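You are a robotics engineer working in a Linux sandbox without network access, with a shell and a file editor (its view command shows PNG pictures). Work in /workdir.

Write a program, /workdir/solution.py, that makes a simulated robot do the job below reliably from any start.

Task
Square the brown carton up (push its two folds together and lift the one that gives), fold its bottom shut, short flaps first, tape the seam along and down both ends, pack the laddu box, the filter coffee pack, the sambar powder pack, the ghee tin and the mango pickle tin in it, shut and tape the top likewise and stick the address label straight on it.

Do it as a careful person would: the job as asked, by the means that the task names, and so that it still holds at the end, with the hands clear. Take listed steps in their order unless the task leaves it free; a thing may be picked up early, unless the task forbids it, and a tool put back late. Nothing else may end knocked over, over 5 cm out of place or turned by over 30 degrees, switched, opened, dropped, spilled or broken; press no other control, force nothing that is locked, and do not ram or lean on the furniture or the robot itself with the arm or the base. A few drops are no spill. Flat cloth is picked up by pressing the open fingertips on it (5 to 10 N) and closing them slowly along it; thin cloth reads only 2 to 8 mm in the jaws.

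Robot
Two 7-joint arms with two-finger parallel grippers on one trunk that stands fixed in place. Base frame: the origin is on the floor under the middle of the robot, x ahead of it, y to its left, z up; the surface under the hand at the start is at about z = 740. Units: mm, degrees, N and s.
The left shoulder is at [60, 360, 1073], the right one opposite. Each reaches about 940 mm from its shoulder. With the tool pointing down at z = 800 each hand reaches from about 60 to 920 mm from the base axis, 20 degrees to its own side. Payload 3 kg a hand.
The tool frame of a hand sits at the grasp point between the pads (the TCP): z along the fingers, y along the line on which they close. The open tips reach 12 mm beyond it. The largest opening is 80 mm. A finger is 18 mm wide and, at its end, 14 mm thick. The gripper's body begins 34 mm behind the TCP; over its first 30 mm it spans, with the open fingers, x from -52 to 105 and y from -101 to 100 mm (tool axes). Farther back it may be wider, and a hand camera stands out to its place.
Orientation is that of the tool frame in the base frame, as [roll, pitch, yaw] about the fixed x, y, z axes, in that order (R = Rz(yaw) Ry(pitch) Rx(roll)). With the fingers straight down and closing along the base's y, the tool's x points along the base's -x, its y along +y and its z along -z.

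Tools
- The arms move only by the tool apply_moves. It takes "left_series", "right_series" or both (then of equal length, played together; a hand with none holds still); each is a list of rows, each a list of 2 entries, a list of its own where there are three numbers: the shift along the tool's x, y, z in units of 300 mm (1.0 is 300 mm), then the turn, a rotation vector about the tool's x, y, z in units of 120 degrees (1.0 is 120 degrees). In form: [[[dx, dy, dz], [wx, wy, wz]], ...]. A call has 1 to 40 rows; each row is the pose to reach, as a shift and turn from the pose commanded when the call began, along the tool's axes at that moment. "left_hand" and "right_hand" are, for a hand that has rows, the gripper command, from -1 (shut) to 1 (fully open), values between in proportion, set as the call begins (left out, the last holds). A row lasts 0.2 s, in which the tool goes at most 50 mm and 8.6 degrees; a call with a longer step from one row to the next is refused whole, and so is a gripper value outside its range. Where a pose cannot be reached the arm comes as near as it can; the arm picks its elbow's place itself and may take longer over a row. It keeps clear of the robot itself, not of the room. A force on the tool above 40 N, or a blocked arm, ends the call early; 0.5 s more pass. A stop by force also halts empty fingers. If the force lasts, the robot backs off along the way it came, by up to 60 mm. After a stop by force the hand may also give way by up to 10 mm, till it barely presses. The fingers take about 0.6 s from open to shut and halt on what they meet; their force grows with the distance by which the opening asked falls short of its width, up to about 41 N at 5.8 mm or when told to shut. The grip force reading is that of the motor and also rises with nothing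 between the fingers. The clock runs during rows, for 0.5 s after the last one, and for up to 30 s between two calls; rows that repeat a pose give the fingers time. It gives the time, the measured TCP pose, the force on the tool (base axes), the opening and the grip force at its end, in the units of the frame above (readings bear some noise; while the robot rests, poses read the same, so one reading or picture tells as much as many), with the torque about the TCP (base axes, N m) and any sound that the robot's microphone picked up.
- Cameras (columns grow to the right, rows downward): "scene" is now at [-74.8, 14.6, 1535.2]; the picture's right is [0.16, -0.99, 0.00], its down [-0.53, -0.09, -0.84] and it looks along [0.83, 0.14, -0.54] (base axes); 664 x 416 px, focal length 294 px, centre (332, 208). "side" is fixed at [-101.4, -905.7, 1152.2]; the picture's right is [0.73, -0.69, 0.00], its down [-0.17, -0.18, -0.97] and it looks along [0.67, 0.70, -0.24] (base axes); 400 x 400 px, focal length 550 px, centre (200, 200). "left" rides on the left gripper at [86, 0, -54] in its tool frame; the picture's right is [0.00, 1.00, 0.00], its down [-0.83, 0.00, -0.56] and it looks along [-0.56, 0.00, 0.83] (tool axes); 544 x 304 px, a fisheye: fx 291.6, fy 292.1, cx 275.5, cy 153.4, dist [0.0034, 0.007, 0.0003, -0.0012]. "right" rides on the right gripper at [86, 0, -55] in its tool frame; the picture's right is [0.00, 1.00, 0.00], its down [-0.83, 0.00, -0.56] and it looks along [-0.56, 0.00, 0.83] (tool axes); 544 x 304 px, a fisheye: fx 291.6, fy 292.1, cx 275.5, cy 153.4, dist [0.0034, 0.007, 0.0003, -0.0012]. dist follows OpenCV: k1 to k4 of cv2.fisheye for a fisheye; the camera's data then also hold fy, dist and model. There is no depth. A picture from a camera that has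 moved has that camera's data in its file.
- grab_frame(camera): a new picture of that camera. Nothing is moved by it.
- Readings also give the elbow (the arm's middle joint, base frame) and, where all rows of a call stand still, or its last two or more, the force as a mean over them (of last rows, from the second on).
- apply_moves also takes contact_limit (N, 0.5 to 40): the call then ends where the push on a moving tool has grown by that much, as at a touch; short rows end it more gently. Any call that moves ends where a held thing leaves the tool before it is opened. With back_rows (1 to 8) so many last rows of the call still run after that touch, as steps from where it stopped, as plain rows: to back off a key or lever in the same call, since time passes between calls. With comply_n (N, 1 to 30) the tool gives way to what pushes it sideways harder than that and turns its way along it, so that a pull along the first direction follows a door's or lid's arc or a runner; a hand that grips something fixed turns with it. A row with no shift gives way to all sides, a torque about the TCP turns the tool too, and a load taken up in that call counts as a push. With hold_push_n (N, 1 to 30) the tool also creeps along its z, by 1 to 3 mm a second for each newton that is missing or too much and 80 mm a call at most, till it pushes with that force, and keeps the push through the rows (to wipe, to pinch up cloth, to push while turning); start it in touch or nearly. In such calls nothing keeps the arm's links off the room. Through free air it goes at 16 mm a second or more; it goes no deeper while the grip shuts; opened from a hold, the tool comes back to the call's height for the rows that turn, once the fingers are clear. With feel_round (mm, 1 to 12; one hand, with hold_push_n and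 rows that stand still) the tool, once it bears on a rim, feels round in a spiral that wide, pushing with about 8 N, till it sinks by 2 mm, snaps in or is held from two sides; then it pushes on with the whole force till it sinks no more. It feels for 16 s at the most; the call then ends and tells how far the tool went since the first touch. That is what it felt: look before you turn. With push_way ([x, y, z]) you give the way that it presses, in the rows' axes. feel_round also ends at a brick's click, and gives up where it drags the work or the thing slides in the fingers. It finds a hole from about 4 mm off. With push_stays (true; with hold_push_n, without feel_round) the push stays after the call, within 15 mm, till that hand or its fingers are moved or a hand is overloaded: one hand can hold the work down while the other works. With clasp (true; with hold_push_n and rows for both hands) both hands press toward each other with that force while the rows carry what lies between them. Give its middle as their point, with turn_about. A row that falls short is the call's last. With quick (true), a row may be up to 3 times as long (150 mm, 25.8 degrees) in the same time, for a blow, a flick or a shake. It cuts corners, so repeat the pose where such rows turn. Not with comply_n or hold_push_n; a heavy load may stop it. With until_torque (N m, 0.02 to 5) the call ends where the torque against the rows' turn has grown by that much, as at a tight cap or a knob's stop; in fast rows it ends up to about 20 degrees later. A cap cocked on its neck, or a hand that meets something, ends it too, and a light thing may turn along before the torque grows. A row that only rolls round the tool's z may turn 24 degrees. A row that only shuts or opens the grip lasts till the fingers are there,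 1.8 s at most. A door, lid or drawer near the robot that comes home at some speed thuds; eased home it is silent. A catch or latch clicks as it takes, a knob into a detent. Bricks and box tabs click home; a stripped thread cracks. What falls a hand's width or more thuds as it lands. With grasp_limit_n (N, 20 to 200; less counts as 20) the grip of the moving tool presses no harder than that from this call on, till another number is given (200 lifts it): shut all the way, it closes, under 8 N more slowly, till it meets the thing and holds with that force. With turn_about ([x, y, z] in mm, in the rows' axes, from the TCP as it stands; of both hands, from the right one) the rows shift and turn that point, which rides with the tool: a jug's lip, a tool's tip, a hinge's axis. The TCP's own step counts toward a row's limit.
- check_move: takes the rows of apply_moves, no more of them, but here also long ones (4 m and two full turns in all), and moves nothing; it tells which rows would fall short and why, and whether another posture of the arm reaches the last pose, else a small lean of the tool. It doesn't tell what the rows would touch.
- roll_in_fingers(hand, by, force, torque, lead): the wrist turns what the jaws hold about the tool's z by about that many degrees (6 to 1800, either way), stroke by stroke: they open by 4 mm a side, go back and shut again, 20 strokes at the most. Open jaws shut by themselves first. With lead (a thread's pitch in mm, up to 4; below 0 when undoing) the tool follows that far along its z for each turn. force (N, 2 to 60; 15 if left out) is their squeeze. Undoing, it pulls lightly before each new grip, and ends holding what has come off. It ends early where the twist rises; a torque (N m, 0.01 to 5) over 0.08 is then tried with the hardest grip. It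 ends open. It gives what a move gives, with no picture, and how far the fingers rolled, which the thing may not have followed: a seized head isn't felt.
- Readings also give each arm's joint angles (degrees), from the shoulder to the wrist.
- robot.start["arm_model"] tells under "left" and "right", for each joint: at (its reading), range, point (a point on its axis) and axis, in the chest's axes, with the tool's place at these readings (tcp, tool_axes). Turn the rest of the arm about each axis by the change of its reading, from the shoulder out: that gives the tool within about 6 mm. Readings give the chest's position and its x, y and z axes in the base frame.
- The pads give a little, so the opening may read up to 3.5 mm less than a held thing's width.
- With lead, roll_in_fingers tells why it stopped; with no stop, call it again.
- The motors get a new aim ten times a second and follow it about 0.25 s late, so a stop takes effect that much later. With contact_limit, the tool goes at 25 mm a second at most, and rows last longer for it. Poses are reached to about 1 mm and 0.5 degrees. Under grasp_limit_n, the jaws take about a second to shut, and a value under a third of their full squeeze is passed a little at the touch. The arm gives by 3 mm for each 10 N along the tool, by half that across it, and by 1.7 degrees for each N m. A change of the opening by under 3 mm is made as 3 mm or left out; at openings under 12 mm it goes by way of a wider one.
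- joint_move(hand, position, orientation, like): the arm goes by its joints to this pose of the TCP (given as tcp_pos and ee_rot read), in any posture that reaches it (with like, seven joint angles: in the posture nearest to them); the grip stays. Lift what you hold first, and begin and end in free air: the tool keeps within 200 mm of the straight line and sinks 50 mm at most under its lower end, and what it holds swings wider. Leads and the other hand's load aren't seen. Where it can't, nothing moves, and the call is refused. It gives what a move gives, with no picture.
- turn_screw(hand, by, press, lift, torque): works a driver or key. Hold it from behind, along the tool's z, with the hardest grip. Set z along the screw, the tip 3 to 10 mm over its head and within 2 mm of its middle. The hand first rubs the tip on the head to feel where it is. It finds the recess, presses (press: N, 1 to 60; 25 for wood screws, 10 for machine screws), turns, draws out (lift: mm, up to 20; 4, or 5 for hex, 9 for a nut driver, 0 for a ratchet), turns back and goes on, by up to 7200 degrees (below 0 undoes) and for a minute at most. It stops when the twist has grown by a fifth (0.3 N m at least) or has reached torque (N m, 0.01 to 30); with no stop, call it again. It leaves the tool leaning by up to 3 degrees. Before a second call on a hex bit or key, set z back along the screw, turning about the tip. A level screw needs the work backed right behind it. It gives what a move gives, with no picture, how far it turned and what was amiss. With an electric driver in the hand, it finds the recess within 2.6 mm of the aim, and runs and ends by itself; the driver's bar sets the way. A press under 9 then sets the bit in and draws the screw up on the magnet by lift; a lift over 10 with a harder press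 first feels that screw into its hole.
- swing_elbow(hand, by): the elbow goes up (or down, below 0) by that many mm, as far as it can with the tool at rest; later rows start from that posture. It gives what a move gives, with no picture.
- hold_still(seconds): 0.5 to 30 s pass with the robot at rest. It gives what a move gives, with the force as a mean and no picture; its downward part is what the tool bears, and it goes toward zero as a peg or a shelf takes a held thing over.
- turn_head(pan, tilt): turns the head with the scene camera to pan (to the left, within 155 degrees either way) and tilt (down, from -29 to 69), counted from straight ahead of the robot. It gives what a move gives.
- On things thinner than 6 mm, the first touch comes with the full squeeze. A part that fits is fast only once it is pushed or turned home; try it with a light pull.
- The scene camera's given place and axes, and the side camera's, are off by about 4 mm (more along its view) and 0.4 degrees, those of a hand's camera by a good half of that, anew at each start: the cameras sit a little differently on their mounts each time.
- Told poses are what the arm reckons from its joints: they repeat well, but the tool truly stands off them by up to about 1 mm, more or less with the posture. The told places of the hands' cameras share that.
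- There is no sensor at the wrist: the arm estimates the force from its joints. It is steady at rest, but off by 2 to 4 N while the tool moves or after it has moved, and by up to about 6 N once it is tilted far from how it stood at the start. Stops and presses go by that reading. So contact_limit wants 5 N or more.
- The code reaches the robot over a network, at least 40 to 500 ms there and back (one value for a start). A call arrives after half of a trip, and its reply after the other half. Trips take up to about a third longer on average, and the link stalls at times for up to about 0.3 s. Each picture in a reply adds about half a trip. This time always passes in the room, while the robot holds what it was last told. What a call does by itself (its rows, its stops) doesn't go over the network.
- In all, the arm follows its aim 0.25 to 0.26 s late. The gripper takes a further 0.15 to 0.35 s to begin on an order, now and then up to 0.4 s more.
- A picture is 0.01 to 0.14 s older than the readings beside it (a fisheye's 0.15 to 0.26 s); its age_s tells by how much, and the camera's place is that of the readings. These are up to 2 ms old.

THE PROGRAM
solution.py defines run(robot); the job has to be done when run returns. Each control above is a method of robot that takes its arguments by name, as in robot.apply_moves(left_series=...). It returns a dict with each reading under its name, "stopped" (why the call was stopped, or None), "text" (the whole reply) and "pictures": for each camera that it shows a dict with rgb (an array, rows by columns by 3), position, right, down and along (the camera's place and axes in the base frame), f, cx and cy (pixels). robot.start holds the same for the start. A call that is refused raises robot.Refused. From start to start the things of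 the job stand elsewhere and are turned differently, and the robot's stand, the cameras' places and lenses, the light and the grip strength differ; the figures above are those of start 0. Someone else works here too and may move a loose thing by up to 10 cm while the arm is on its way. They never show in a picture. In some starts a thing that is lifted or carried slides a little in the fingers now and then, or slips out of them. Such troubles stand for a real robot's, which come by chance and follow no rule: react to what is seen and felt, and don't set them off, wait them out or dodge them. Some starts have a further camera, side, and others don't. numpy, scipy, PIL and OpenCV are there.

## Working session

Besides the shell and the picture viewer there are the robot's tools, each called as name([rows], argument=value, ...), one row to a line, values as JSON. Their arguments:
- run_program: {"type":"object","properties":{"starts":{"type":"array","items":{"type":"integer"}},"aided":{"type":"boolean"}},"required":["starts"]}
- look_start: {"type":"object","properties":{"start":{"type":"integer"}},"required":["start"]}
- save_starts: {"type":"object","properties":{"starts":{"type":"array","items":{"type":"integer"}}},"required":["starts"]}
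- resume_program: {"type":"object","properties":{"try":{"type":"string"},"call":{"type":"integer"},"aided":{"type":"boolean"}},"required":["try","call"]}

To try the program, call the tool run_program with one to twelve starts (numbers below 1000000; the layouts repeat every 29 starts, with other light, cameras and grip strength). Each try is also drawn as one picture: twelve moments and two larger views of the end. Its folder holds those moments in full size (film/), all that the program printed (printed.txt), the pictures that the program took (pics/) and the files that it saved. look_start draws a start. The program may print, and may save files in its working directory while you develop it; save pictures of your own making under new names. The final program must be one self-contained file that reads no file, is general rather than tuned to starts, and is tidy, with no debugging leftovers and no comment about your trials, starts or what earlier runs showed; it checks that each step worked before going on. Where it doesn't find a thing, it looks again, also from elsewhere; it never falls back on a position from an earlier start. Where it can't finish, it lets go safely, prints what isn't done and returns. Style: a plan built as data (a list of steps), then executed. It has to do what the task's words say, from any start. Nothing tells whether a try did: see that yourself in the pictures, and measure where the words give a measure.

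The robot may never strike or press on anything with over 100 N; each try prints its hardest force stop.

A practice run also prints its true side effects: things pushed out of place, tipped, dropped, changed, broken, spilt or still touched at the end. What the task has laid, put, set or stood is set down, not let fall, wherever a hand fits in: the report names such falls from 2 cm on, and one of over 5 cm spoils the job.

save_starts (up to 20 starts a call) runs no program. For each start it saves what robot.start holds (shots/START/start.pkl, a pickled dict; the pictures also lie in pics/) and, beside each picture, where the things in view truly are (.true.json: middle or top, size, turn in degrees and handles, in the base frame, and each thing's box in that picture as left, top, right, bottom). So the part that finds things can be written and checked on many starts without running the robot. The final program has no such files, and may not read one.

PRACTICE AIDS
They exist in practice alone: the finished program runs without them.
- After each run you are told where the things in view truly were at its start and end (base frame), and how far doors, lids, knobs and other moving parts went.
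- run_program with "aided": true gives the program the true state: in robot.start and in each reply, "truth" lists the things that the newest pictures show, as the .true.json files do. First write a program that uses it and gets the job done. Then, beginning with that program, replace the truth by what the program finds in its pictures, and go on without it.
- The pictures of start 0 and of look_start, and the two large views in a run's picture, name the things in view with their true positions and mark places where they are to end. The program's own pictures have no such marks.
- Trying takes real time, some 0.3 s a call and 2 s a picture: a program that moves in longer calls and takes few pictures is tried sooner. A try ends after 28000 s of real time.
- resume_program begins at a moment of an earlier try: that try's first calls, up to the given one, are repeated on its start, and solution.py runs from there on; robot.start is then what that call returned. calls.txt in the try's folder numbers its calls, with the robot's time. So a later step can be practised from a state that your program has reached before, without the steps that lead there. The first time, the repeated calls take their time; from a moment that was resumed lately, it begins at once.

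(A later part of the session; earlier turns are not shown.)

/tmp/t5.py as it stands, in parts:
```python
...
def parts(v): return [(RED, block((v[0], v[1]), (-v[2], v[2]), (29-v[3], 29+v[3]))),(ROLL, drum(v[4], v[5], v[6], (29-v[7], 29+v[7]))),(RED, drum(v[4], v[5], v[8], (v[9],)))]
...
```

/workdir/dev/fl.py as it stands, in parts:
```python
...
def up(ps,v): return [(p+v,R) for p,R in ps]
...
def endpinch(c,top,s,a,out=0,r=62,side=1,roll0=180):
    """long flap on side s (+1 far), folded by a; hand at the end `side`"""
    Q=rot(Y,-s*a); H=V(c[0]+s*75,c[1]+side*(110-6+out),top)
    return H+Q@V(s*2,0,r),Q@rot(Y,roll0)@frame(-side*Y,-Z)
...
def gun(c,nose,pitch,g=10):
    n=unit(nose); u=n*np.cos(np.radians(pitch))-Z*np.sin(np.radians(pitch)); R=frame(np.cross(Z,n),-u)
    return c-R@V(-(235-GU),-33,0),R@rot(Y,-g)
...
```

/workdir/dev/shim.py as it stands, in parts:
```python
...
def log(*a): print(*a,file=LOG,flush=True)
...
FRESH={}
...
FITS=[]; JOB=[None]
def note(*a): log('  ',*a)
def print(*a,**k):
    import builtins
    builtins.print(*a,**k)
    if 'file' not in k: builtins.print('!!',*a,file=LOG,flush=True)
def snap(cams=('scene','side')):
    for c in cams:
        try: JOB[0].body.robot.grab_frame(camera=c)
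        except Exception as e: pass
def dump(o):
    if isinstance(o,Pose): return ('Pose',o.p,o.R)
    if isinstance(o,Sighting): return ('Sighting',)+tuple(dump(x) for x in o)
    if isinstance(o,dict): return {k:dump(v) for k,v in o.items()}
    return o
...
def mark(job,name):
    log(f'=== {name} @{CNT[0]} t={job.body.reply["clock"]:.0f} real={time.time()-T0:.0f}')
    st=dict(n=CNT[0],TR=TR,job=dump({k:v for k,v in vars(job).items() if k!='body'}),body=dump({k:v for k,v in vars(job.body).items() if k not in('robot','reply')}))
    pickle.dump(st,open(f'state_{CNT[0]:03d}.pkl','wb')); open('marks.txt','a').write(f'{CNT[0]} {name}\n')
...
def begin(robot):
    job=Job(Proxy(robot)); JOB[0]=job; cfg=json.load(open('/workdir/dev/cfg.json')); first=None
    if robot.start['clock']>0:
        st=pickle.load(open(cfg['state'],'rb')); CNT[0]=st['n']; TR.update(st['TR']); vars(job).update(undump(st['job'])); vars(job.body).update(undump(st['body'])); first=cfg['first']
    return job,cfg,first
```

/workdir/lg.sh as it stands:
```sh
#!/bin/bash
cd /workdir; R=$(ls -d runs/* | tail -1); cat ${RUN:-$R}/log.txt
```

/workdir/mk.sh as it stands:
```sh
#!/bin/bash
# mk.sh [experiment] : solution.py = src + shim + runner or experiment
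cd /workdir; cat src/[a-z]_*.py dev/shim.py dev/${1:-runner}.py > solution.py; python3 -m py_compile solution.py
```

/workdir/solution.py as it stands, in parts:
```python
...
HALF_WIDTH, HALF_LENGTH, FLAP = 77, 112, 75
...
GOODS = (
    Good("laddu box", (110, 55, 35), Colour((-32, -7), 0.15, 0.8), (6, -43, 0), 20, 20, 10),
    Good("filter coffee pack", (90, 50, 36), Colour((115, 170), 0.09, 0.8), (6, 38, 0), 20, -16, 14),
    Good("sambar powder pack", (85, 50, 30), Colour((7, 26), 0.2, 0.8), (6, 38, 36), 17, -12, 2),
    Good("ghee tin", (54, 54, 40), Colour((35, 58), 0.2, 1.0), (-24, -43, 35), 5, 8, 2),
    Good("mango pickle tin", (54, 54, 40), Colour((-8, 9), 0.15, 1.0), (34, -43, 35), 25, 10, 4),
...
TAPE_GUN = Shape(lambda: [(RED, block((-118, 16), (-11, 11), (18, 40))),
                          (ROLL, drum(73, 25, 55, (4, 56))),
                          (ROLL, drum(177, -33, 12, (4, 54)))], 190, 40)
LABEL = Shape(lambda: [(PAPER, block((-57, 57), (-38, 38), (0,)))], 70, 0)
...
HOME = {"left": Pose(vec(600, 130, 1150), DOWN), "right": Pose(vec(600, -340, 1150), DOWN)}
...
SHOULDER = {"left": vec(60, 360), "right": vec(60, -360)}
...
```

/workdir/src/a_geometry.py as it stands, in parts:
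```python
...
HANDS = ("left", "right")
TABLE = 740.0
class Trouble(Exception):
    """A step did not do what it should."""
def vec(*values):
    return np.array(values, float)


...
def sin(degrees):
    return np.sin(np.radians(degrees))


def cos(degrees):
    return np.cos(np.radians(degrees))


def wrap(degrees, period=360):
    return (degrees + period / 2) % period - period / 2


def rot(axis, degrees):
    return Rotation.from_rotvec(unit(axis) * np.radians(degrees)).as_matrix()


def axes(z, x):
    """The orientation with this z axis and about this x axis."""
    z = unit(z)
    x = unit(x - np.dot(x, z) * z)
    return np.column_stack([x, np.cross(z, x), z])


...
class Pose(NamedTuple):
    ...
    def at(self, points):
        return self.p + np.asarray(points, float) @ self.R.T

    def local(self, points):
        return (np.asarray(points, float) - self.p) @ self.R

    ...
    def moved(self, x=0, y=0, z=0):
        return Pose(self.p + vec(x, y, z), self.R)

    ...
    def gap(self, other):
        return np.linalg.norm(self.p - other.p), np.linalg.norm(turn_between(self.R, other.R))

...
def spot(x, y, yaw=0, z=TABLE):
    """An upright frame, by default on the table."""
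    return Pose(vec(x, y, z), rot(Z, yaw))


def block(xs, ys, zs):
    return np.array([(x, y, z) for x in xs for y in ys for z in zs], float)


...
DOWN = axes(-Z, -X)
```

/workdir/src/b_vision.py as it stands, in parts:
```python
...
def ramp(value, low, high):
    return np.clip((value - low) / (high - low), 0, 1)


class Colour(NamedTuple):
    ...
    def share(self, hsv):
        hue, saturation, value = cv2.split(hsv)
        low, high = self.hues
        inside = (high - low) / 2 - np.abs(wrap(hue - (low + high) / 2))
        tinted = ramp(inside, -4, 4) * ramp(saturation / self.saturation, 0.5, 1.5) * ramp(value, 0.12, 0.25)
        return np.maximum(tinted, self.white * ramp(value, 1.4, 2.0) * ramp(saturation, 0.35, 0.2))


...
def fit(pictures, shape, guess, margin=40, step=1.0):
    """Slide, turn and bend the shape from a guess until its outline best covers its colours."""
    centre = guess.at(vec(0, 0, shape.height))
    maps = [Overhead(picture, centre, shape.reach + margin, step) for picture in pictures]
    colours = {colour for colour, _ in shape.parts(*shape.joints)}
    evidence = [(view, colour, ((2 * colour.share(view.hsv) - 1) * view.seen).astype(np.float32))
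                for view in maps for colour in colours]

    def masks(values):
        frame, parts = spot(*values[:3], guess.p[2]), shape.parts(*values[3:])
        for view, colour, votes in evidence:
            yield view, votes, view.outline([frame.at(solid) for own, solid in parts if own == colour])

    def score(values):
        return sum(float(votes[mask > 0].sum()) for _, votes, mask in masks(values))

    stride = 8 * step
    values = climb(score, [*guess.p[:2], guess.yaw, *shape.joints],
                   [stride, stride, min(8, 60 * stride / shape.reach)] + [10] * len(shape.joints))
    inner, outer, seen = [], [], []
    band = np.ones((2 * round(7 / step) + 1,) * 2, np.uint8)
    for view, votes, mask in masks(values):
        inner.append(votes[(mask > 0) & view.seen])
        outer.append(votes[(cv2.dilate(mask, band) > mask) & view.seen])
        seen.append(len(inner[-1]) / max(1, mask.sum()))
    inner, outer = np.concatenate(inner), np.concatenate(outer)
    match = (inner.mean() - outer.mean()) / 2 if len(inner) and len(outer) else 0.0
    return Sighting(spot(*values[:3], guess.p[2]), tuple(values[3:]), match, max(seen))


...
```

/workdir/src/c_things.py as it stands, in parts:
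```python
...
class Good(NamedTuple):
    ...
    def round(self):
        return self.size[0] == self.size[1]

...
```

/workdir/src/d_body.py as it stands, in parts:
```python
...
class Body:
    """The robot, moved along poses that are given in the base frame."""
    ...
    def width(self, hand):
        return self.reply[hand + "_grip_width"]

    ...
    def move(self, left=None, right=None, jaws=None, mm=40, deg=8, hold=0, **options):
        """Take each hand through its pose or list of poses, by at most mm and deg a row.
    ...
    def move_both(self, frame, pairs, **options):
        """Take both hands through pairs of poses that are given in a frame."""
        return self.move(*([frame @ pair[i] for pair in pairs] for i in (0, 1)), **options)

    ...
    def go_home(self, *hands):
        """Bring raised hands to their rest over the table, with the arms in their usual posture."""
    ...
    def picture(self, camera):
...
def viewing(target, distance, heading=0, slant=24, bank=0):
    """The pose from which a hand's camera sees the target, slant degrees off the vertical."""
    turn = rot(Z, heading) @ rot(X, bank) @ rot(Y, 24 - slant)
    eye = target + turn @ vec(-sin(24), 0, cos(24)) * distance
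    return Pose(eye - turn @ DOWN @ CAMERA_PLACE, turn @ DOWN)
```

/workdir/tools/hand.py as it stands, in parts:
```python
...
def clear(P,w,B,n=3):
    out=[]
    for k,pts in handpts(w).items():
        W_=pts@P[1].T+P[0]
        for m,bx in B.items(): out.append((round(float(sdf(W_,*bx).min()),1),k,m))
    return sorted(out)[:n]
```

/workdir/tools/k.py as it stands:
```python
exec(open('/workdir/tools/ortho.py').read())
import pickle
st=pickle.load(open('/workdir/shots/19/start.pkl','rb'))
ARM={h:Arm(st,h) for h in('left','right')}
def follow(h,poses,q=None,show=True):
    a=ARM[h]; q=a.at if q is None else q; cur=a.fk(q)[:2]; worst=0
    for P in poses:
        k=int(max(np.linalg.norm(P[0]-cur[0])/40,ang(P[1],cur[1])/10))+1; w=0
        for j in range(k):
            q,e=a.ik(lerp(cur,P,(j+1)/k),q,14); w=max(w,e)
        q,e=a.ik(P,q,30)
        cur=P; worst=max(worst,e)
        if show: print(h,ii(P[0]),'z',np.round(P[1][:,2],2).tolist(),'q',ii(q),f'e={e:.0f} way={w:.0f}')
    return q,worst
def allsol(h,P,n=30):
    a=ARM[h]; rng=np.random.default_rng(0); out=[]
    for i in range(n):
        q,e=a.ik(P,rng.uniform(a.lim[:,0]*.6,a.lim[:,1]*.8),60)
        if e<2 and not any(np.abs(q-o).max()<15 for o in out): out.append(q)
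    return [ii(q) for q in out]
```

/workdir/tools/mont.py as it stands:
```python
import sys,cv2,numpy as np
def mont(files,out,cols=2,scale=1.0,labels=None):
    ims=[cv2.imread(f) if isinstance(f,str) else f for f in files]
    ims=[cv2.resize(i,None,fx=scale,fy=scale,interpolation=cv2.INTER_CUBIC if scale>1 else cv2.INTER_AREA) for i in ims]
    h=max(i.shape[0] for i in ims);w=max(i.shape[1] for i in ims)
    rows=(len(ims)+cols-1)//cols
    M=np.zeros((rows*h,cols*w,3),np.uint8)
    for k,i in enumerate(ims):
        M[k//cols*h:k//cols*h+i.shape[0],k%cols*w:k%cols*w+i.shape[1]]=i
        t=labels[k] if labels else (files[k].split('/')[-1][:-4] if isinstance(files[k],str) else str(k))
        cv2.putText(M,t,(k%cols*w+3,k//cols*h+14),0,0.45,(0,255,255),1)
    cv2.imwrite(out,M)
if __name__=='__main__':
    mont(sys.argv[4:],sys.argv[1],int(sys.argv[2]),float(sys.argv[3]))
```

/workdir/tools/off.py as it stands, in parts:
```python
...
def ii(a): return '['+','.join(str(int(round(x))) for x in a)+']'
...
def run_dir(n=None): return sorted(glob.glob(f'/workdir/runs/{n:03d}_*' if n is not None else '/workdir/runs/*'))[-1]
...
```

View /workdir/v/a.png

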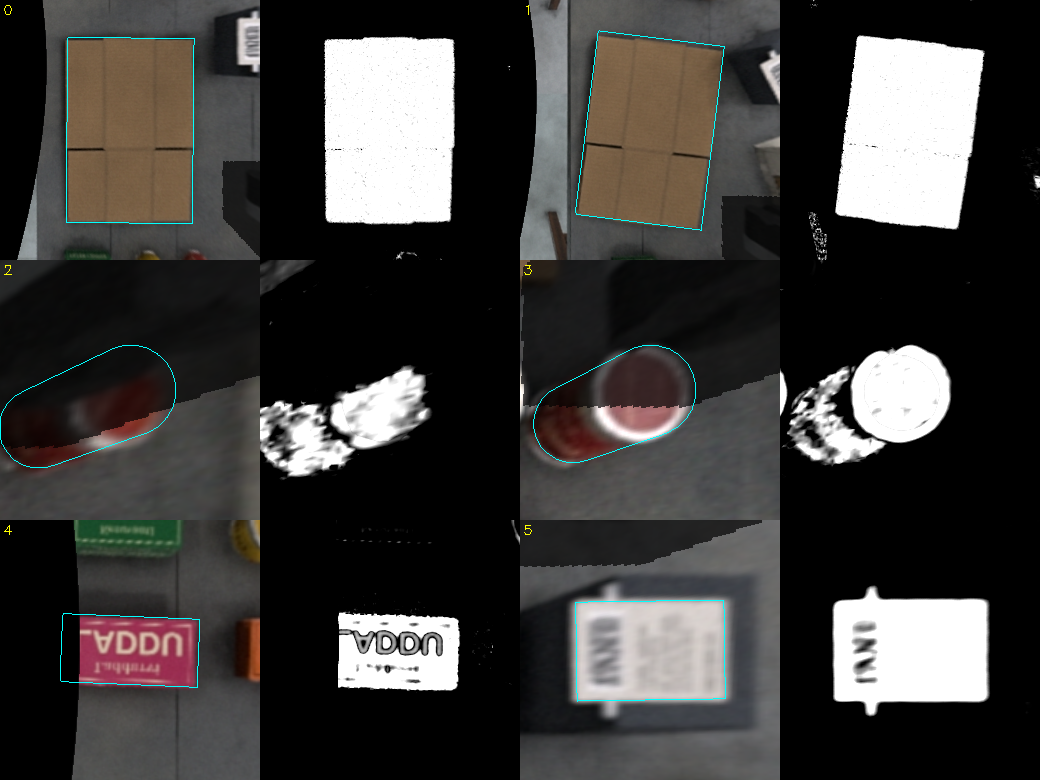

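```bash
cd /workdir; python3 - <<'E'
s=open('src/b_vision.py').read()
s=s.replace('''        return np.maximum(tinted, self.white * ramp(value, 1.4, 2.0) * ramp(saturation, 0.35, 0.2))''','''        return np.maximum(tinted, self.white * ramp(value, 1.4, 2.0) * ramp(saturation, 0.4, 0.25))''')
s=s.replace('''    evidence = [(view, colour, ((2 * colour.share(view.hsv) - 1) * view.seen).astype(np.float32))
                for view in maps for colour in colours]
''','''    print_size = np.ones((2 * round(2 / step) + 1,) * 2)
    evidence = [(view, colour, (2 * cv2.morphologyEx(colour.share(view.hsv), cv2.MORPH_CLOSE, print_size) - 1) * view.seen)
                for view in maps for colour in colours]
''')
open('src/b_vision.py','w').write(s)
E
cat > src/e_looking.py <<'E'

# ------------------------------------------------------------------- looking

WORK_SPOT = spot(660, -190, -14)
LOOKOUTS = (HOME, {hand: pose.moved(-70, -130, 30) for hand, pose in HOME.items()},
            {hand: pose.moved(70, 110, 0) for hand, pose in HOME.items()})


class Job:
    """The robot, where each thing was last seen, and what each hand holds."""

    def __init__(self, robot):
        self.body = Body(robot)
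        self.places = {}
        self.holding = {}


def search_table(job, shapes):
    """Find these things from above, going on to further lookouts while one is missing."""
    body, missing = job.body, dict(shapes)
    body.go_home()
    for lookout in LOOKOUTS:
        body.move(**lookout, jaws=80)
        pictures = [body.picture(camera) for camera in HANDS + ("scene",) * (lookout is LOOKOUTS[-1])]
        for name, shape in list(missing.items()):
            sightings = [found for picture in pictures if (found := recognise([picture], shape))]
            if sightings:
                job.places[name] = max(sightings, key=lambda found: found.match * found.seen).frame
                del missing[name]
        if not missing:
            return pictures
    raise Trouble("cannot find the " + " or the ".join(missing))


def sight(job, name, shape, views):
    """Look at a thing from views(its frame), a pose for each hand by name, following it if it has moved."""
    body = job.body
    for _ in range(4):
        expected = job.places[name]
        poses = views(expected)
        body.move(**poses)
        found = recognise([body.picture(hand) for hand in poses], shape, expected)
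        if found is None:
            break
        job.places[name] = found.frame
        if np.linalg.norm(found.frame.p - expected.p) < 30:
            return found
    raise Trouble(f"the {name} does not look as it should")


def sight_carton(job, shape, hands=HANDS):
    def views(frame):
        top = frame.at(vec(0, 0, shape.height))
        distance = 340 if shape is FLAT else 270
        return {hand: viewing(top + 60 * side * Y, distance, 0, 22, -20 * side)
                for hand, side in zip(HANDS, (1, -1)) if hand in hands}

    return sight(job, "carton", shape, views)


def survey(job):
    search_table(job, {"carton": FLAT, "tape gun": TAPE_GUN, "address label": LABEL,
                       **{good.name: good.shape for good in GOODS}})
E
cat > src/f_carton.py <<'E'

# ------------------------------------------------ squaring and turning over

FLAT_SPOT = spot(680, -150, -10)


def slide_flat_carton(job):
    """Press on the flat carton and slide it to where both hands reach its folds well."""
    body = job.body
    for _ in range(4):
        frame = sight_carton(job, FLAT).frame
        distance, angle = frame.gap(FLAT_SPOT)
        if distance < 20 and angle < 5:
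            return
        press = Pose(vec(0, 0, 17), DOWN)
        body.move(left=HOME["left"], right=(frame @ press).moved(z=30), jaws=80)
        body.move(right=frame @ press, mm=6)
        body.move(right=FLAT_SPOT @ press, mm=8, deg=2)
        body.move(right=(FLAT_SPOT @ press).moved(z=150))
    raise Trouble("the flat carton does not slide into place")


def at_folds(opening, squeeze, swing=None):
    """Fingertips at the flat carton's two folds as its lower crease opens and its long wall swings up."""
    diagonal = np.hypot(220 + 150 * cos(opening), 150 * sin(opening))
    if swing is None:
        level = np.degrees(np.arcsin(150 * sin(opening) / diagonal))
        swing = level + (opening - level) * max(0, 1 - opening / 40)
    other = opening - swing
    drift = np.clip((opening - 20) / 70, 0, 1)
    crease = vec(-21 * drift, -35 - 110 * drift, 14)
    tips = (crease + vec(0, 220 * cos(swing) - squeeze, 220 * sin(swing)),
            crease + vec(0, squeeze - 150 * cos(other), 150 * sin(other)))
    tilts = np.clip(other - 36, 0, 50), np.clip(swing - 30, 0, 50) * (opening > 50)
    turns = [rot(X, -side * tilt) @ axes(-Z, side * Y) for side, tilt in zip((1, -1), tilts)]
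    return [Pose(tip + 9 * turn[:, 0], turn) for tip, turn in zip(tips, turns)]


def raised(pair, height):
    return [pose.moved(z=height) for pose in pair]


def square_up(job):
    """Push the folds together, lift the left one, and bend the creases past square so that they stay."""
    body = job.body
    slide_flat_carton(job)
    frame = job.places["carton"]
    apart = at_folds(0, -12)
    body.move_both(frame, [raised(apart, 130), raised(apart, 25)], jaws=50)
    body.move_both(frame, [apart, at_folds(0, 14)], mm=5)
    body.move_both(frame, [at_folds(*step) for step in ((4, 14), (8, 12), (12, 9), (16, 6), (22, 3))], mm=4)
    body.move_both(frame, [at_folds(opening, -1) for opening in range(30, 91, 10)], mm=10)
    bending = ((100, 39), (110, 43), (120, 45), (135, 45), (135, 38), (125, 30), (116, 22), (112, 17))
    body.move_both(frame, [at_folds(opening, -2, swing) for opening, swing in bending], mm=8, deg=4)
    left, right = at_folds(112, -2, 17)
    body.move(left=frame @ left.moved(y=30), mm=3)
    body.move_both(frame, [(left.moved(0, 60, 30), right.moved(0, -40, 20))], mm=10)
    body.move_both(frame, [(left.moved(0, 60, 130), right.moved(0, -40, 160))])
    job.places["carton"] = frame @ spot(-21, -35, 0, 0)
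    skew, = sight_carton(job, TUBE).joints
    if abs(skew) > 45:
        raise Trouble("the carton has not stayed square")


def clasping(tilt, roll, squeeze):
    """Both hands at the carton's end walls, tilt degrees below level and rolled about their line."""
    reach = HALF_LENGTH + 2 + 12 * cos(tilt) + 9 * sin(tilt) - squeeze
    return [Pose(side * reach * Y, rot(X, side * tilt) @ rot(Y, roll) @ axes(-side * Y, -Z)) for side in (1, -1)]


def turn_over(job, hold, roll, landing, opening):
    """Clasp the carton at the frame hold, roll it, and set it down with that frame at landing."""
    body = job.body
    squeeze, tilt = 10, 10 * (roll == 180)

    def carry(steps, **options):
        pairs = [[frame @ pose for pose in clasping(*posture)] for frame, *posture in steps]
        body.move(*map(list, zip(*pairs)), **options)

    carry([(hold.moved(z=170), 55, 0, -50), (hold.moved(z=60), 30, 0, -30), (hold, 30, 0, -22)], jaws=opening, mm=25)
    carry([(hold, 30, 0, squeeze)], mm=4)
    aloft = landing.level(TABLE + 190)
    carry([(hold.moved(z=25), 30, 0, squeeze), (aloft, tilt, 0, squeeze)], mm=10, deg=3)
    carry([(aloft, tilt, angle, squeeze) for angle in range(45, roll + 1, 45)], mm=15)
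    carry([(landing.moved(z=10), tilt, roll, squeeze)], mm=12)
    carry([(landing.moved(z=-1), tilt, roll, squeeze)], mm=2)
    carry([(landing, tilt, roll, -20)], mm=5)
    carry([(landing.moved(z=50), tilt + 10, roll, -60), (landing.level(1100), 50, roll / 2, -90)])
    body.go_home()


def stand_bottom_up(job):
    found = sight_carton(job, TUBE)
    hold = found.frame @ spot(-22, 0.7 * found.joints[0], 0, 108)
    turn_over(job, hold, 90, WORK_SPOT @ spot(30, 0, 0, 125.5 + 22), 30)
    job.places["carton"] = WORK_SPOT


def turn_upright(job):
    hold = sight_carton(job, UPTURNED_SHUT).frame @ spot(0, 0, 0, UPTURNED_RIM + 2 - 75)
    turn_over(job, hold, 180, WORK_SPOT @ spot(0, 0, 0, 75), 40)
    job.places["carton"] = WORK_SPOT
E
cat > src/g_flaps.py <<'E'

# --------------------------------------------------------------------- flaps
# These poses are given in the frame of the carton's rim. Side 1 is left, or far.


def touching(turn, finger, point, normal):
    """The pose in which the fingertip, at finger along the tool's y, touches a plane at a point."""
    depth = np.abs(turn.T @ normal) @ (9, 7, 7)
    return Pose(point + normal * depth - turn @ vec(0, finger, 5), turn)


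def on_short_flap(side, folded, out, turn, finger, gap=0):
    """A fingertip on the outer face of a short flap, out mm from its crease."""
    along, normal = vec(0, -side * sin(folded), cos(folded)), vec(0, side * cos(folded), sin(folded))
    return touching(turn, finger, vec(0, side * 110, -4) + out * along + (4 + gap) * normal, normal)


def folding_short(folded, out, gap=0):
    """Both hands on the short flaps; as these come down, the hands pass beside each other."""
    beside = 42 * np.clip((folded - 45) / 45, 0, 1)
    return [on_short_flap(side, folded, out, rot(X, -side * 30) @ DOWN, -side * 47, gap).moved(x=-side * beside)
            for side in (1, -1)]


def pinching_long(side, folded, back=0):
    """The right hand at the end of a long flap, with the flap between its jaws."""
    turn = rot(Y, -side * folded)
    return Pose(vec(side * 75, -104 - back, -1) + turn @ vec(side * 2, 0, 64), turn @ axes(Y, Z))


def holding_down(x, y, height, tilt=60):
    """The left hand's fingertips across the top, height above the shut flaps."""
    return touching(rot(X, tilt) @ axes(-Y, -Z), 0, vec(x, y, 4 + height), Z)


def fold_short_flaps(body, rim, spread):
    """Fold both short flaps in; the left hand ends up holding the two of them down."""
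    if spread:
        start, approach = folding_short(-65, 88, 8), [(-60, 72, 12), (-45, 62, 8), (-20, 58, 3)]
    else:
        start, approach = folding_short(0, 58, 15), []
    body.move_both(rim, [raised(start, 110), start], jaws=80, mm=25)
    arc = approach + [(0, 58), (15, 58), (30, 58), (45, 58), (60, 56), (75, 54), (90, 52)]
    body.move_both(rim, [folding_short(*step) for step in arc], mm=8)
    body.move_both(rim, [folding_short(100, 50), folding_short(108, 48)], mm=4)
    keeping = folding_short(96, 45)[1]
    rising = [on_short_flap(1, folded, 52, rot(X, -30) @ DOWN, -47) for folded in (90, 70, 50, 35)]
    rising.append(on_short_flap(1, 30, 60, DOWN, 47, 10))
    body.move(left=[rim @ pose.moved(x=-42) for pose in rising], right=rim @ keeping, mm=10)
    pressing = [on_short_flap(1, folded, 60, DOWN, 47).moved(x=-42) for folded in (35, 50, 65, 80)]
    body.move(left=[rim @ pose for pose in pressing + [Pose(vec(-42, 0, 11), DOWN)]], mm=8)
    body.move(right=[rim @ keeping.moved(0, -20, 25), rim @ keeping.moved(0, -90, 90)])


def fold_long_flap(body, rim, side, rest):
    body.move(right=rim @ pinching_long(side, -rest, 70), jaws=70)
    body.move(right=rim @ pinching_long(side, -rest), mm=10)
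    body.grip("right", 0)
    body.move(right=[rim @ pinching_long(side, folded) for folded in np.linspace(-rest, 74, 14)], deg=6)


def release_long_flap(body, rim, side):
    body.grip("right", 10)
    body.move(right=rim @ pinching_long(side, 72, 50), mm=10)


def fold_shut(job, shape, height):
    """Fold the short flaps, then the long ones; the left hand stays on them."""
    body = job.body
    found = sight_carton(job, shape)
    rim = found.frame.moved(z=height)
    near, far = found.joints[:2] or (0, 0)
    fold_short_flaps(body, rim, bool(found.joints))
    fold_long_flap(body, rim, 1, far)
    body.move(left=[rim @ Pose(vec(-42, 0, 82), DOWN), rim @ holding_down(40, 130, 80),
                    rim @ holding_down(77, 92, 50, 30)], mm=20)
    body.move(left=rim @ holding_down(77, 92, 10, 30), mm=6)
    release_long_flap(body, rim, 1)
    body.move(left=rim @ holding_down(77, 92, -3, 30), right=rim @ pinching_long(1, 20, 70))
    fold_long_flap(body, rim, -1, near)
    body.move(left=[rim @ holding_down(77, 92, 60, 30), rim @ holding_down(10, 50, 65)], mm=15)
    body.move(left=rim @ holding_down(10, 50, 13), mm=4)
    release_long_flap(body, rim, -1)
    body.move(left=[rim @ holding_down(5, 50, 0), rim @ holding_down(0, 48, -13)], mm=3)
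    body.move(right=[rim @ Pose(vec(0, -200, 100), rot(X, -10) @ axes(Y, Z)),
                     rim @ Pose(vec(0, -270, 150), rot(X, -50) @ rot(Y, 120) @ axes(Y, -Z)), HOME["right"]])


def spreading_short(spread, out, gap=0):
    pair = []
    for side in (1, -1):
        along, normal = vec(0, side * sin(spread), cos(spread)), vec(0, -side * cos(spread), sin(spread))
        point = vec(0, side * HALF_LENGTH, -4) + out * along + (2 + gap) * normal
        pair.append(touching(rot(X, -side * 15) @ DOWN, -side * 47, point, normal))
    return pair


def spreading_long(spread, out, gap=0):
    pair = []
    for side in (-1, 1):
        along, normal = vec(side * sin(spread), 0, cos(spread)), vec(-side * cos(spread), 0, sin(spread))
        turn = rot(X, side * 20) @ rot(Y, side * 10) @ axes(-Z, side * X)
        point = vec(side * HALF_WIDTH, 0, 0) + out * along + (2 + gap + 7 * abs(turn[:, 1] @ normal)) * normal
        pair.append(touching(turn, 0, point, normal))
    return pair


def spread_flaps(job):
    """Bend the four top flaps outward, two opposite ones at a time, so that a hand fits in."""
    body = job.body
    rim = sight_carton(job, UPRIGHT_OPEN).frame.moved(z=UPRIGHT_RIM)

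    def bend(pushing, start):
        body.move_both(rim, [raised(start, 80), start], mm=20)
        body.move_both(rim, [pushing(0, 66)] + [pushing(spread, 58) for spread in range(15, 106, 15)], mm=10)
        body.move_both(rim, [pushing(spread, 58) for spread in (80, 55, 40)] + [raised(pushing(40, 58), 130)], mm=15)

    bend(spreading_short, spreading_short(0, 60, 15))
    start = spreading_long(0, 68, 10)
    body.move(left=rim @ Pose(vec(-60, 150, 170), start[0].R),
              right=[rim @ Pose(vec(60, -200, 170), rot(Z, 90) @ DOWN), rim @ Pose(vec(70, -120, 170), start[1].R)], jaws=0)
    bend(spreading_long, start)
    body.move(left=HOME["left"], right=Pose(vec(720, -330, 1080), rot(Z, 90) @ DOWN), jaws=80)
    body.go_home()
    if min(sight_carton(job, UPRIGHT_SPREAD).joints) < 25:
        raise Trouble("the flaps have sprung back")
E
cat > src/h_tape.py <<'E'

# ---------------------------------------------------------------------- tape

GUN_GRIP = Pose(vec(0, 0, 29), DOWN @ rot(Y, -10))
ROLLER = Pose(vec(-177, -33, 0), np.eye(3))
ASIDE = Pose(vec(600, 480, 1150), DOWN)
GUN_WAYPOINT = Pose(vec(680, -420, 1080), rot(Z, -15) @ rot(X, -50) @ rot(Z, 10) @ GUN_GRIP.R)


def rolling(y, height, pitch):
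    """The right hand's pose for the gun's roller at y along the seam, the gun pitch degrees below level."""
    turn = axes(X, vec(0, cos(pitch), sin(pitch)))
    return Pose(vec(0, y, height) - turn @ ROLLER.p, turn @ rot(Y, -10))


def take_gun(job):
    body = job.body
    frame = sight(job, "tape gun", TAPE_GUN, lambda gun: {"right": viewing(gun.at(vec(10, 10, 30)), 290, gun.yaw)}).frame
    grip = frame @ GUN_GRIP
    body.move(right=[grip.moved(z=120), grip.moved(z=35)], jaws=50)
    if body.move(right=grip, mm=10, contact_limit=10):
        raise Trouble("the hand has landed on the tape gun")
    body.grip("right", 0, hold=5)
    if not 18 < body.width("right") < 26:
        raise Trouble("the tape gun's handle is not in the jaws")
    job.holding["right"] = "tape gun"
    body.move(right=grip.moved(z=200), mm=20)
    body.move(right=GUN_WAYPOINT, deg=6)


def return_gun(job):
    body = job.body
    grip = job.places["tape gun"] @ GUN_GRIP
    body.move(right=[GUN_WAYPOINT, grip.moved(z=200), grip.moved(z=25)], deg=6)
    body.move(right=grip.moved(z=-3), mm=4, contact_limit=8)
    body.grip("right", 50)
    del job.holding["right"]
    body.move(right=grip.moved(z=250))


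def tape_seam(job, shape, height):
    """While the left hand holds the flaps: roll tape up the right end, along the seam and down the left end."""
    body = job.body
    rim = sight_carton(job, shape, ["right"]).frame.moved(z=height)
    take_gun(job)

    def roll(*steps, **options):
        body.move(right=[rim @ rolling(*step) for step in steps], **options)

    roll((-170, 36, 85), deg=6)
    roll((-170, -50, 85), (-140, -50, 85), mm=15)
    roll((-116, -50, 85), mm=3)
    roll((-118, 0, 85), mm=5)
    roll((-118, 8, 85), (-112, 12, 85), (-100, 12, 85), (-60, 12, 85), mm=5)
    body.move(left=rim @ holding_down(0, 50, 20), mm=5)
    body.move(left=[rim @ holding_down(0, 90, 60), rim @ holding_down(0, 300, 100), ASIDE], mm=25)
    roll((-20, 9, 70), (20, 9, 55), (60, 9, 45), (105, 9, 45), mm=6, deg=3)
    roll((112, 12, 45), (134, 12, 35), (134, -8, 25), mm=5, deg=3)
    turn = rot(vec(0.6, 0.8, 0), -5) @ rot(Z, -55) @ DOWN
    brace = Pose(rim.at(vec(-30, 15, 6)), turn)
    around = [Pose(vec(600, 400, 1280), turn), Pose(vec(650, 20, 1260), turn), brace.moved(z=200)]
    body.move(left=around + [brace.moved(z=28)], jaws=0)
    body.move(left=brace, mm=4)
    roll((117, -8, 25), mm=3)
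    roll((117, -55, 25), (135, -55, 25), mm=4)
    body.move(left=around[::-1])
    roll((140, -55, 40), (150, -55, 55), (165, -55, 70), (180, -55, 85), (230, -55, 85), mm=10)
    roll((230, 170, 85), (-200, 170, 85))
    return_gun(job)
    body.go_home()
E
cat > src/i_goods.py <<'E'

# --------------------------------------------------------------------- goods

CAMERA_FAR = axes(-Z, X)
BITE = 3


def reach_of(hand, frame):
    """How far a place is from a hand's shoulder, and in which direction."""
    offset = frame.p[:2] - SHOULDER[hand]
    return np.linalg.norm(offset), np.degrees(np.arctan2(offset[1], offset[0]))


def grip_on(good, lean):
    """The hand's pose in the frame of a thing that it holds by its top."""
    return Pose(vec(0, 0, good.size[2] - BITE), rot(Y, -lean) @ CAMERA_FAR)


def facing(good, hand, frame):
    """The thing's frame, turned as far as its shape or the wrist's range asks."""
    heading = reach_of(hand, frame)[1]
    return spot(*frame.p[:2], heading + 5 if good.round else np.clip(frame.yaw, heading - 16, heading + 90))


def turn_camera_far(body, hand):
    if body.aim[hand].R[0, 0] < 0:
        side = 1 if hand == "left" else -1
        body.move(**{hand: Pose(HOME[hand].p + vec(30, 40 * side, -100), rot(Z, -90 * side) @ DOWN)})


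def pick(job, good, hand, lean):
    """Look at a thing from close above, grip it and lift it."""
    body, grip = job.body, grip_on(good, lean)
    turn_camera_far(body, hand)

    def hover(frame):
        pose = facing(good, hand, frame) @ grip
        return pose.moved(z=120)

    body.move(**{hand: hover(job.places[good.name]).level(990)}, jaws=80)
    frame = sight(job, good.name, good.shape, lambda frame: {hand: hover(frame)}).frame
    pose = facing(good, hand, frame) @ grip
    body.move(**{hand: pose.moved(z=25)}, jaws=good.size[1] + 22)
    if body.move(**{hand: pose}, mm=10, contact_limit=8):
        raise Trouble(f"the hand has landed on the {good.name}")
    body.grip(hand, 0, hold=6, grasp_limit_n=20)
    if not -5 < body.width(hand) - good.size[1] < 2:
        raise Trouble(f"the {good.name} is not square in the jaws")
    job.holding[hand] = good.name
    body.move(**{hand: pose.level(990)}, mm=25)


def set_down(job, good, hand, pose):
    """Lower the held thing to a pose, or until it touches, let go and rise."""
    body = job.body
    body.move(**{hand: [pose.level(990), pose.moved(z=50)]}, mm=25)
    body.move(**{hand: pose}, mm=6, contact_limit=6)
    body.grip(hand, good.size[1] + 8)
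    del job.holding[hand]
    body.move(**{hand: pose.level(990)}, mm=20)


def pack(job, good):
    body = job.body
    pick(job, good, "left", good.lean)
    floor = sight_carton(job, UPRIGHT_SPREAD, ["right"]).frame.moved(z=9)
    body.move(right=HOME["right"].moved(y=-80))
    low_edge = vec(0, np.sign(good.slant) * good.size[1] / 2, 0)
    turn = rot(X, -good.slant)
    slanted = Pose(vec(*good.place) + good.lift * Z + low_edge - turn @ low_edge, turn)
    set_down(job, good, "left", floor @ slanted @ grip_on(good, good.lean))
    body.picture("left")
E
cat > src/j_label.py <<'E'

# --------------------------------------------------------------------- label

LABEL_HAND = axes(rot(Y, 55) @ X, Y)


def under_label(along, height, opening):
    """In the label's frame: the lower fingertip along mm past its near edge and height above it."""
    tip = vec(along - 57, 0, FEEDER_HEIGHT + height)
    return Pose(tip - LABEL_HAND @ vec(0, -opening / 2, 12), LABEL_HAND)


def clear_lane(job):
    """Push the carton to the left until the hand has room behind the label."""
    body = job.body
    frame = sight_carton(job, UPRIGHT_SHUT).frame
    label = job.places["address label"]
    corners = label.local(frame.at(block((-79, 79), (-114,), (0,))))
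    distance = (75 - corners[:, 1].min()) / cos(frame.yaw - label.yaw)
    if distance > 0:
        pushing = clasping(45, 0, 0)[1].moved(z=70)
        body.move(left=ASIDE, right=[frame @ pushing.moved(0, -30, 130), frame @ pushing.moved(y=-20)], jaws=80)
        body.move(right=frame @ pushing.moved(y=distance), mm=8)
        body.move(right=[frame @ pushing.moved(y=distance - 30), frame @ pushing.moved(0, distance - 40, 150)])
        job.places["carton"] = frame @ spot(0, distance, 0, 0)


def stick_label(job):
    body = job.body
    clear_lane(job)
    top = sight_carton(job, UPRIGHT_SHUT).frame.moved(z=UPRIGHT_RIM + 2)
    body.move(left=ASIDE)
    label = sight(job, "address label", LABEL,
                  lambda frame: {"right": viewing(frame.at(vec(0, 0, FEEDER_HEIGHT)), 230, 0, 42)}).frame
    body.move(right=label @ under_label(-15, 110, 40), jaws=40)
    body.move(right=label @ under_label(-15, -20, 40), mm=15)
    body.move(right=[label @ under_label(12, -20, 40), label @ under_label(14, 2, 40)], mm=4)
    body.move(right=label @ under_label(14, 6, 16), jaws=16, mm=3)
    body.move(right=label @ under_label(14, 12, 0), jaws=0, mm=2, hold=3)
    job.holding["right"] = "address label"
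    held = under_label(14, 12, 0)
    body.move(right=[label @ held.moved(0, 0, 25), label @ held.moved(-20, 0, 60), label @ held.moved(-40, 0, 120)], mm=5)
    body.move(right=label @ held.moved(-40, 0, 200), mm=20)
    body.picture("right")

    def laying(y, height):
        return top @ Pose(vec(-37, y, height), rot(Z, 90) @ LABEL_HAND)

    body.move(right=laying(5, 140), mm=20)
    body.move(right=[laying(*step) for step in ((5, 97), (-8, 86), (-23, 72), (-39, 50), (-47, 33))], mm=4)
    body.grip("right", 10)
    del job.holding["right"]
    body.move(right=laying(-70, 36), mm=3)
    body.move(right=[laying(-130, 70), laying(-130, 150)], mm=15)
    body.go_home()
    sight_carton(job, UPRIGHT_SHUT)
E
cat > src/z_plan.py <<'E'

# ---------------------------------------------------------------------- plan


class Step(NamedTuple):
    name: str
    action: object
    arguments: tuple = ()


PLAN = [
    Step("find the things", survey),
    Step("square the carton up", square_up),
    Step("stand it bottom up", stand_bottom_up),
    Step("fold the bottom shut", fold_shut, (UPTURNED_OPEN, UPTURNED_RIM)),
    Step("tape the bottom", tape_seam, (UPTURNED_SHUT, UPTURNED_RIM)),
    Step("turn the carton upright", turn_upright),
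    Step("spread the top flaps", spread_flaps),
    *[Step(f"pack the {good.name}", pack, (good,)) for good in GOODS],
    Step("clear the hands", lambda job: job.body.go_home()),
    Step("fold the top shut", fold_shut, (UPRIGHT_SPREAD, UPRIGHT_RIM)),
    Step("tape the top", tape_seam, (UPRIGHT_SHUT, UPRIGHT_RIM)),
    Step("stick the label on", stick_label),
]
E
cat > dev/runner.py <<'E'
_recognise=recognise
def carton_truth(shape):
    g=lambda n: np.array(FRESH['brown carton'+n]['centre'])
    c=FRESH.get('brown carton')
    if c is None: return None
    yaw=wrap(c['yaw']+90,180)
    if shape is FLAT: return spot(*c['centre'][:2],yaw)@spot(0,-75,0,0)
    if shape is TUBE: return spot(*c['centre'][:2],yaw)
    F=spot(*c['centre'][:2],yaw)
    return F@spot(77 if shape in(UPTURNED_OPEN,UPTURNED_SHUT) else -77,0,0,0)
def recognise(pictures,shape,guess=None):
    FITS.clear(); f=_recognise(pictures,shape,guess)
    name=[k for k,v in globals().items() if v is shape]; name=name[0] if name else [g.name for g in GOODS if g.colour==shape.parts()[0][0]] or ['address label']; name=name if isinstance(name,str) else name[0]
    if guess is None and not VERB: return f
    if f is None: note('see',name,'NONE',[(ii(x.frame.p[:2]),round(float(x.match),2),round(x.seen,2)) for x in FITS[-2:]]); return f
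    t=FRESH.get({'LABEL':'address label'}.get(name,name)); F=spot(*t['centre'][:2],t['yaw']+90*('label' in t['name'])) if t else (carton_truth(shape) if name.isupper() and name not in('TAPE_GUN','LABEL') else None)
    note('see',name,ii(f.frame.p[:2]),f'{f.frame.yaw:.1f}',ii(f.joints) if f.joints else '',f'm{f.match:.2f} s{f.seen:.2f}',f"err{F.local(f.frame.p)[:2]} {wrap(f.frame.yaw-F.yaw,180):.1f}" if F else '')
    return f
VERB=False
def run(robot):
    job,cfg,first=begin(robot); names=[s.name for s in PLAN]
    for step in PLAN[names.index(first) if first else 0:]:
        mark(job,step.name)
        if step.name==cfg.get('stop'): snap(); return
        try: step.action(job,*step.arguments)
        except Exception as e:
            log('FAIL',traceback.format_exc(limit=-4) if not isinstance(e,Trouble) else repr(e)); snap(); return
        if step.name==names[0]: note({k[:5]:ii([*v.p[:2],v.yaw]) for k,v in job.places.items()})
    mark(job,'end'); snap()
E
cat > res.sh <<'E'
#!/bin/bash
# res.sh run 'step words' ['stop words'] : prepare a resume; res.sh - - 'stop words' only sets the stop
cd /workdir; python3 - "$@" <<'P'
import sys,glob,json,re
exec(open('/workdir/tools/off.py').read()); exec(open('/workdir/src/z_plan.py').read()); cfg={}
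if sys.argv[1]!='-':
    R=run_dir(int(sys.argv[1])); n,name=[l.strip().split(' ',1) for l in open(R+'/marks.txt') if sys.argv[2] in l][0]
    cfg=dict(state=f'{R}/state_{int(n):03d}.pkl',first=name); print(R.split('/')[-1],n,name)
if len(sys.argv)>3: cfg['stop']=[s.name for s in PLAN if sys.argv[3] in s.name][0]
json.dump(cfg,open('/workdir/dev/cfg.json','w'))
P
E
chmod +x res.sh; ./mk.sh; ./res.sh - - 'turn the carton upright'; python3 - <<'E'
exec(open('/workdir/tools/off.py').read())
print(LABEL_HAND, under_label(14,2,40).p+vec(920,-310,740))
print(rolling(-116,-45,85), pinching_long(1,30,10))
for s in (1,-1): print(viewing(vec(660,-190+60*s,900),270,0,22,-20*s).p)
exec(open('/workdir/tools/k.py').read()); exec(open('/workdir/dev/fl.py').read())
print(gun(V(0,-116,-45),-Y,85), endpinch(V(0,0,0),-1,1,30,10,r=64,side=-1))
R=frame(rot(Y,55)@X,Y); w=40; print(V(863+14,-310,815+2)-R@V(0,0,12)-(w/2)*(R[:,1] if R[2,1]<0 else -R[:,1]))
E
```

```text
[[ 0.   0.8  0.6]
 [ 1.  -0.   0. ]
 [ 0.   0.6 -0.8]] [ 886.5 -310.   838.3]
Pose(p=array([   0. , -133.4,  134.2]), R=array([[ 0.2,  0. ,  1. ],
       [ 0.1, -1. , -0. ],
       [ 1. ,  0.1, -0.2]])) Pose(p=array([  44.7, -114. ,   55.4]), R=array([[-0.5,  0.9,  0. ],
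       [ 0. ,  0. ,  1. ],
       [ 0.9,  0.5,  0. ]]))
[ 642.9  -64.  1081.2]
[ 642.9 -316.  1081.2]
(array([   0. , -133.4,  134.2]), array([[ 0.2,  0. ,  1. ],
       [ 0.1, -1. , -0. ],
       [ 1. ,  0.1, -0.2]])) (array([  44.7, -114. ,   55.4]), array([[-0.5,  0.9,  0. ],
       [ 0. ,  0. ,  1. ],
       [ 0.9,  0.5,  0. ]]))
[ 886.5 -310.   838.3]
```

run_program(starts=[19], aided=true)

```text
start 19: the program ran to its end; ended at 86 s after 47 calls; force stops 0; side effects: none; picture: runs/048_start19/film.png
truly, at the start (base frame, mm): brown carton middle [715.0, -65.0, 742.0], turned -90.0 degrees; laddu box middle [630.0, 240.0, 757.0], turned 2.0 degrees; brown carton inside top [670.0, -65.0, 818.0], turned -90.0 degrees; filter coffee pack middle [630.0, 130.0, 758.0], turned 2.0 degrees; sambar powder pack middle [775.0, 240.0, 755.0], turned 2.0 degrees; ghee tin middle [755.0, 135.0, 760.0], turned -90.0 degrees; mango pickle tin middle [850.0, 135.0, 760.0], turned -90.0 degrees; address label middle [920.0, -310.0, 815.0], turned -90.0 degrees; brown carton back bottom flap middle [626.0, -215.0, 751.0], turned to 0.0 degrees (shut 90.0, open 0.0); brown carton right bottom flap middle [630.0, -250.0, 744.0], turned to -0.0 degrees (shut 90.0, open 0.0); brown carton back wall middle [715.0, -215.0, 751.0], turned to 178.0 degrees (shut 90.0, open 0.0); brown carton right wall middle [715.0, -251.0, 744.0], turned to 2.0 degrees (shut 90.0, open 0.0); brown carton back top flap middle [804.0, -215.0, 751.0], turned to 0.0 degrees (shut 90.0, open 0.0); brown carton front bottom flap middle [626.0, -65.0, 742.0], turned to 0.0 degrees (shut 90.0, open 0.0); brown carton left bottom flap middle [630.0, -30.0, 748.0], turned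 to 0.0 degrees (shut 90.0, open 0.0); red tape gun middle [744.0, -496.0, 769.0], turned 10.0 degrees
truly, at the end (base frame, mm): brown carton middle [685.0, -107.0, 742.0], turned -102.0 degrees; laddu box middle [630.0, 240.0, 757.0], turned 2.0 degrees; brown carton inside top [642.0, -98.0, 818.0], turned -102.0 degrees; filter coffee pack middle [630.0, 130.0, 758.0], turned 2.0 degrees; sambar powder pack middle [775.0, 240.0, 755.0], turned 2.0 degrees; ghee tin middle [755.0, 135.0, 760.0], turned -90.0 degrees; mango pickle tin middle [850.0, 135.0, 760.0], turned -90.0 degrees; address label middle [920.0, -310.0, 815.0], turned -90.0 degrees; brown carton back wall middle [666.0, -203.0, 859.0], turned to 130.9 degrees (shut 90.0, open 0.0); brown carton back bottom flap middle [579.0, -185.0, 859.0], turned to 0.2 degrees (shut 90.0, open 0.0); brown carton back top flap middle [753.0, -221.0, 859.0], turned to 0.1 degrees (shut 90.0, open 0.0); brown carton left bottom flap middle [615.0, -29.0, 802.0], turned to 0.1 degrees (shut 90.0, open 0.0); brown carton left wall middle [698.0, -46.0, 802.0], turned to 49.1 degrees (shut 90.0, open 0.0); brown carton right wall middle [653.0, -264.0, 799.0], turned to 49.1 degrees (shut 90.0, open 0.0); brown carton right top flap middle [736.0, -281.0, 799.0], turned to -0.0 degrees (shut 90.0, open 0.0); brown carton right bottom flap middle [570.0, -247.0, 799.0], turned to -0.0 degrees (shut 90.0, open 0.0)
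truly, parts that move: brown carton back bottom flap turns from 90 (shut) to 0 (open) degrees: 0 at the start, 0 to 0.2 on the way, 0.2 at the end; brown carton right bottom flap turns from 90 (shut) to 0 (open) degrees: -0 at the start, -0 to -0 on the way, -0 at the end; brown carton back wall turns from 90 (shut) to 0 (open) degrees: 178 at the start, 64 to 178 on the way, 130.9 at the end; brown carton right wall turns from 90 (shut) to 0 (open) degrees: 2 at the start, 2 to 116 on the way, 49.1 at the end; brown carton back top flap turns from 90 (shut) to 0 (open) degrees: 0 at the start, 0 to 0.1 on the way, 0.1 at the end; brown carton front bottom flap turns from 90 (shut) to 0 (open) degrees: 0 at the start, 0 to 0.4 on the way, 0.4 at the end; brown carton left bottom flap turns from 90 (shut) to 0 (open) degrees: 0 at the start, 0 to 0.1 on the way, 0.1 at the end; brown carton left wall turns from 90 (shut) to 0 (open) degrees: 2 at the start, 2 to 116 on the way, 49.1 at the end
```

```bash
cd /workdir; ./lg.sh | cut -c1-200
```

```text
=== find the things @0 t=0 real=0
#1 Jl [11,5,12,101,-1,74,24] 
#2 Jr [2,-4,0,111,0,72,2] 
#3 L[600,130,1150] w80.0 R[600,-340,1150] w80.0 | C[715,-65,742]0  
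   {'carto': '[713,-142,0]', 'tape ': '[708,-519,10]', 'addre': '[914,-312,0]', 'laddu': '[635,239,2]', 'filte': '[628,128,2]', 'samba': '[779,237,0]', 'ghee ': '[759,132,37]', 'mango': '[855,132,70]'
=== square the carton up @5 t=4 real=6
#6 L[669,6,992] R[668,-290,992] | C[715,-65,742]0  
   see FLAT [716,-144] 0.5  m0.78 s0.99 
#9 L[600,129,1150] w80.0 R[716,-146,788] w80.0 | C[715,-65,742]0  
#10 R[717,-146,766] e[1,-2,8]/0 F[-6,-2,14] | C[715,-65,742]0  
#11 R[684,-151,766] e[4,-1,9]/1 F[5,0,13] | C[715,-65,742]0  
#12 R[681,-150,907] | C[715,-65,742]0  
#13 L[673,5,992] R[673,-290,992] | C[715,-65,742]0  
   see FLAT [683,-150] -8.8  m0.82 s0.85 
#16 L[640,-2,990] R[640,-298,991] | C[715,-65,742]0  
   see FLAT [683,-150] -8.9  m0.82 s0.96 
#19 L[715,54,780] w50.1 R[651,-353,779] w50.1 | C[715,-65,742]0  
#20 L[715,42,755] e[4,14,1]/1 F[4,27,5] q[13,59,17,77,-22,47,-62] R[654,-340,754] e[-1,-13,0]/1 F[-5,-26,2] q[2,39,0,115,-1,27,-78] | C[715,-65,742]0  
#21 L[712,33,810] e[1,4,-1]/0 F[-1,8,-1] R[652,-344,771] e[0,-4,-2]/0 F[-2,-7,-1] | C[715,-65,742]0 lw=21 
#22 L[670,-100,875] R[626,-382,877] | C[715,-65,742]0 lw=93 
#23 L[673,-73,811] R[640,-288,904] | C[715,-65,742]0 lw=116 
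#24 L[679,-44,812] | C[715,-65,742]0 lw=105 
#25 L[683,-15,842] R[634,-327,923] | C[715,-65,742]0 lw=79 
#26 L[682,-15,941] R[634,-327,1063] | C[715,-65,742]0 lw=79 
#27 L[639,-55,1078] R[640,-307,1077] | C[715,-65,742]0 lw=79 
   see TUBE [662,-155] -9.5 [-30] m0.81 s0.89 err[-2.5 -2.5] 0.5
=== stand it bottom up @29 t=54 real=63
#30 L[645,-29,1078] R[645,-281,1077] | C[665,-153,742]-10 lw=79 
   see TUBE [662,-159] -9.4 [-25] m0.78 s0.87 err[-2.1 -6.3] 0.6
#33 L[662,-23,848] w30.0 R[613,-321,848] F[-3,4,0] w30.0 | C[665,-153,742]-10 lw=79 
#34 L[656,-55,848] R[618,-290,848] | C[666,-149,763]-9t11 lw=60 
#35 L[717,-84,930] R[661,-310,930] F[-3,4,-1] | C[678,-140,742]-11 lw=70 
#36 L[717,-84,930] R[661,-310,930] F[-3,3,-3] | C[678,-140,742]-11 lw=70 
#37 L[717,-84,897] R[661,-310,897] | C[683,-113,742]-11 lw=53 
#38 L[718,-83,889] e[1,2,3]/1 F[0,1,5] R[661,-313,887] e[0,-4,0]/0 F[-4,-3,1] | C[685,-107,742]-12 lw=47 
#39 L[724,-55,887] R[654,-339,887] F[-3,4,-2] | C[685,-107,742]-12 lw=49 
#40 L[741,15,1101] R[636,-409,1100] | C[685,-107,742]-12 lw=49 
#41 Jl [18,4,5,101,0,74,23] 
#42 Jr [-3,-4,5,111,0,72,2] 
=== fold the bottom shut @42 t=83 real=85
#43 L[643,-63,1173] R[643,-316,1172] | C[685,-107,742]-12 lw=49 
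   see UPTURNED_OPEN NONE [('[745,823]', 0.08, np.float64(0.4)), ('[629,-180]', 0.28, np.float64(0.9))]
FAIL Trouble('the carton does not look as it should')
```

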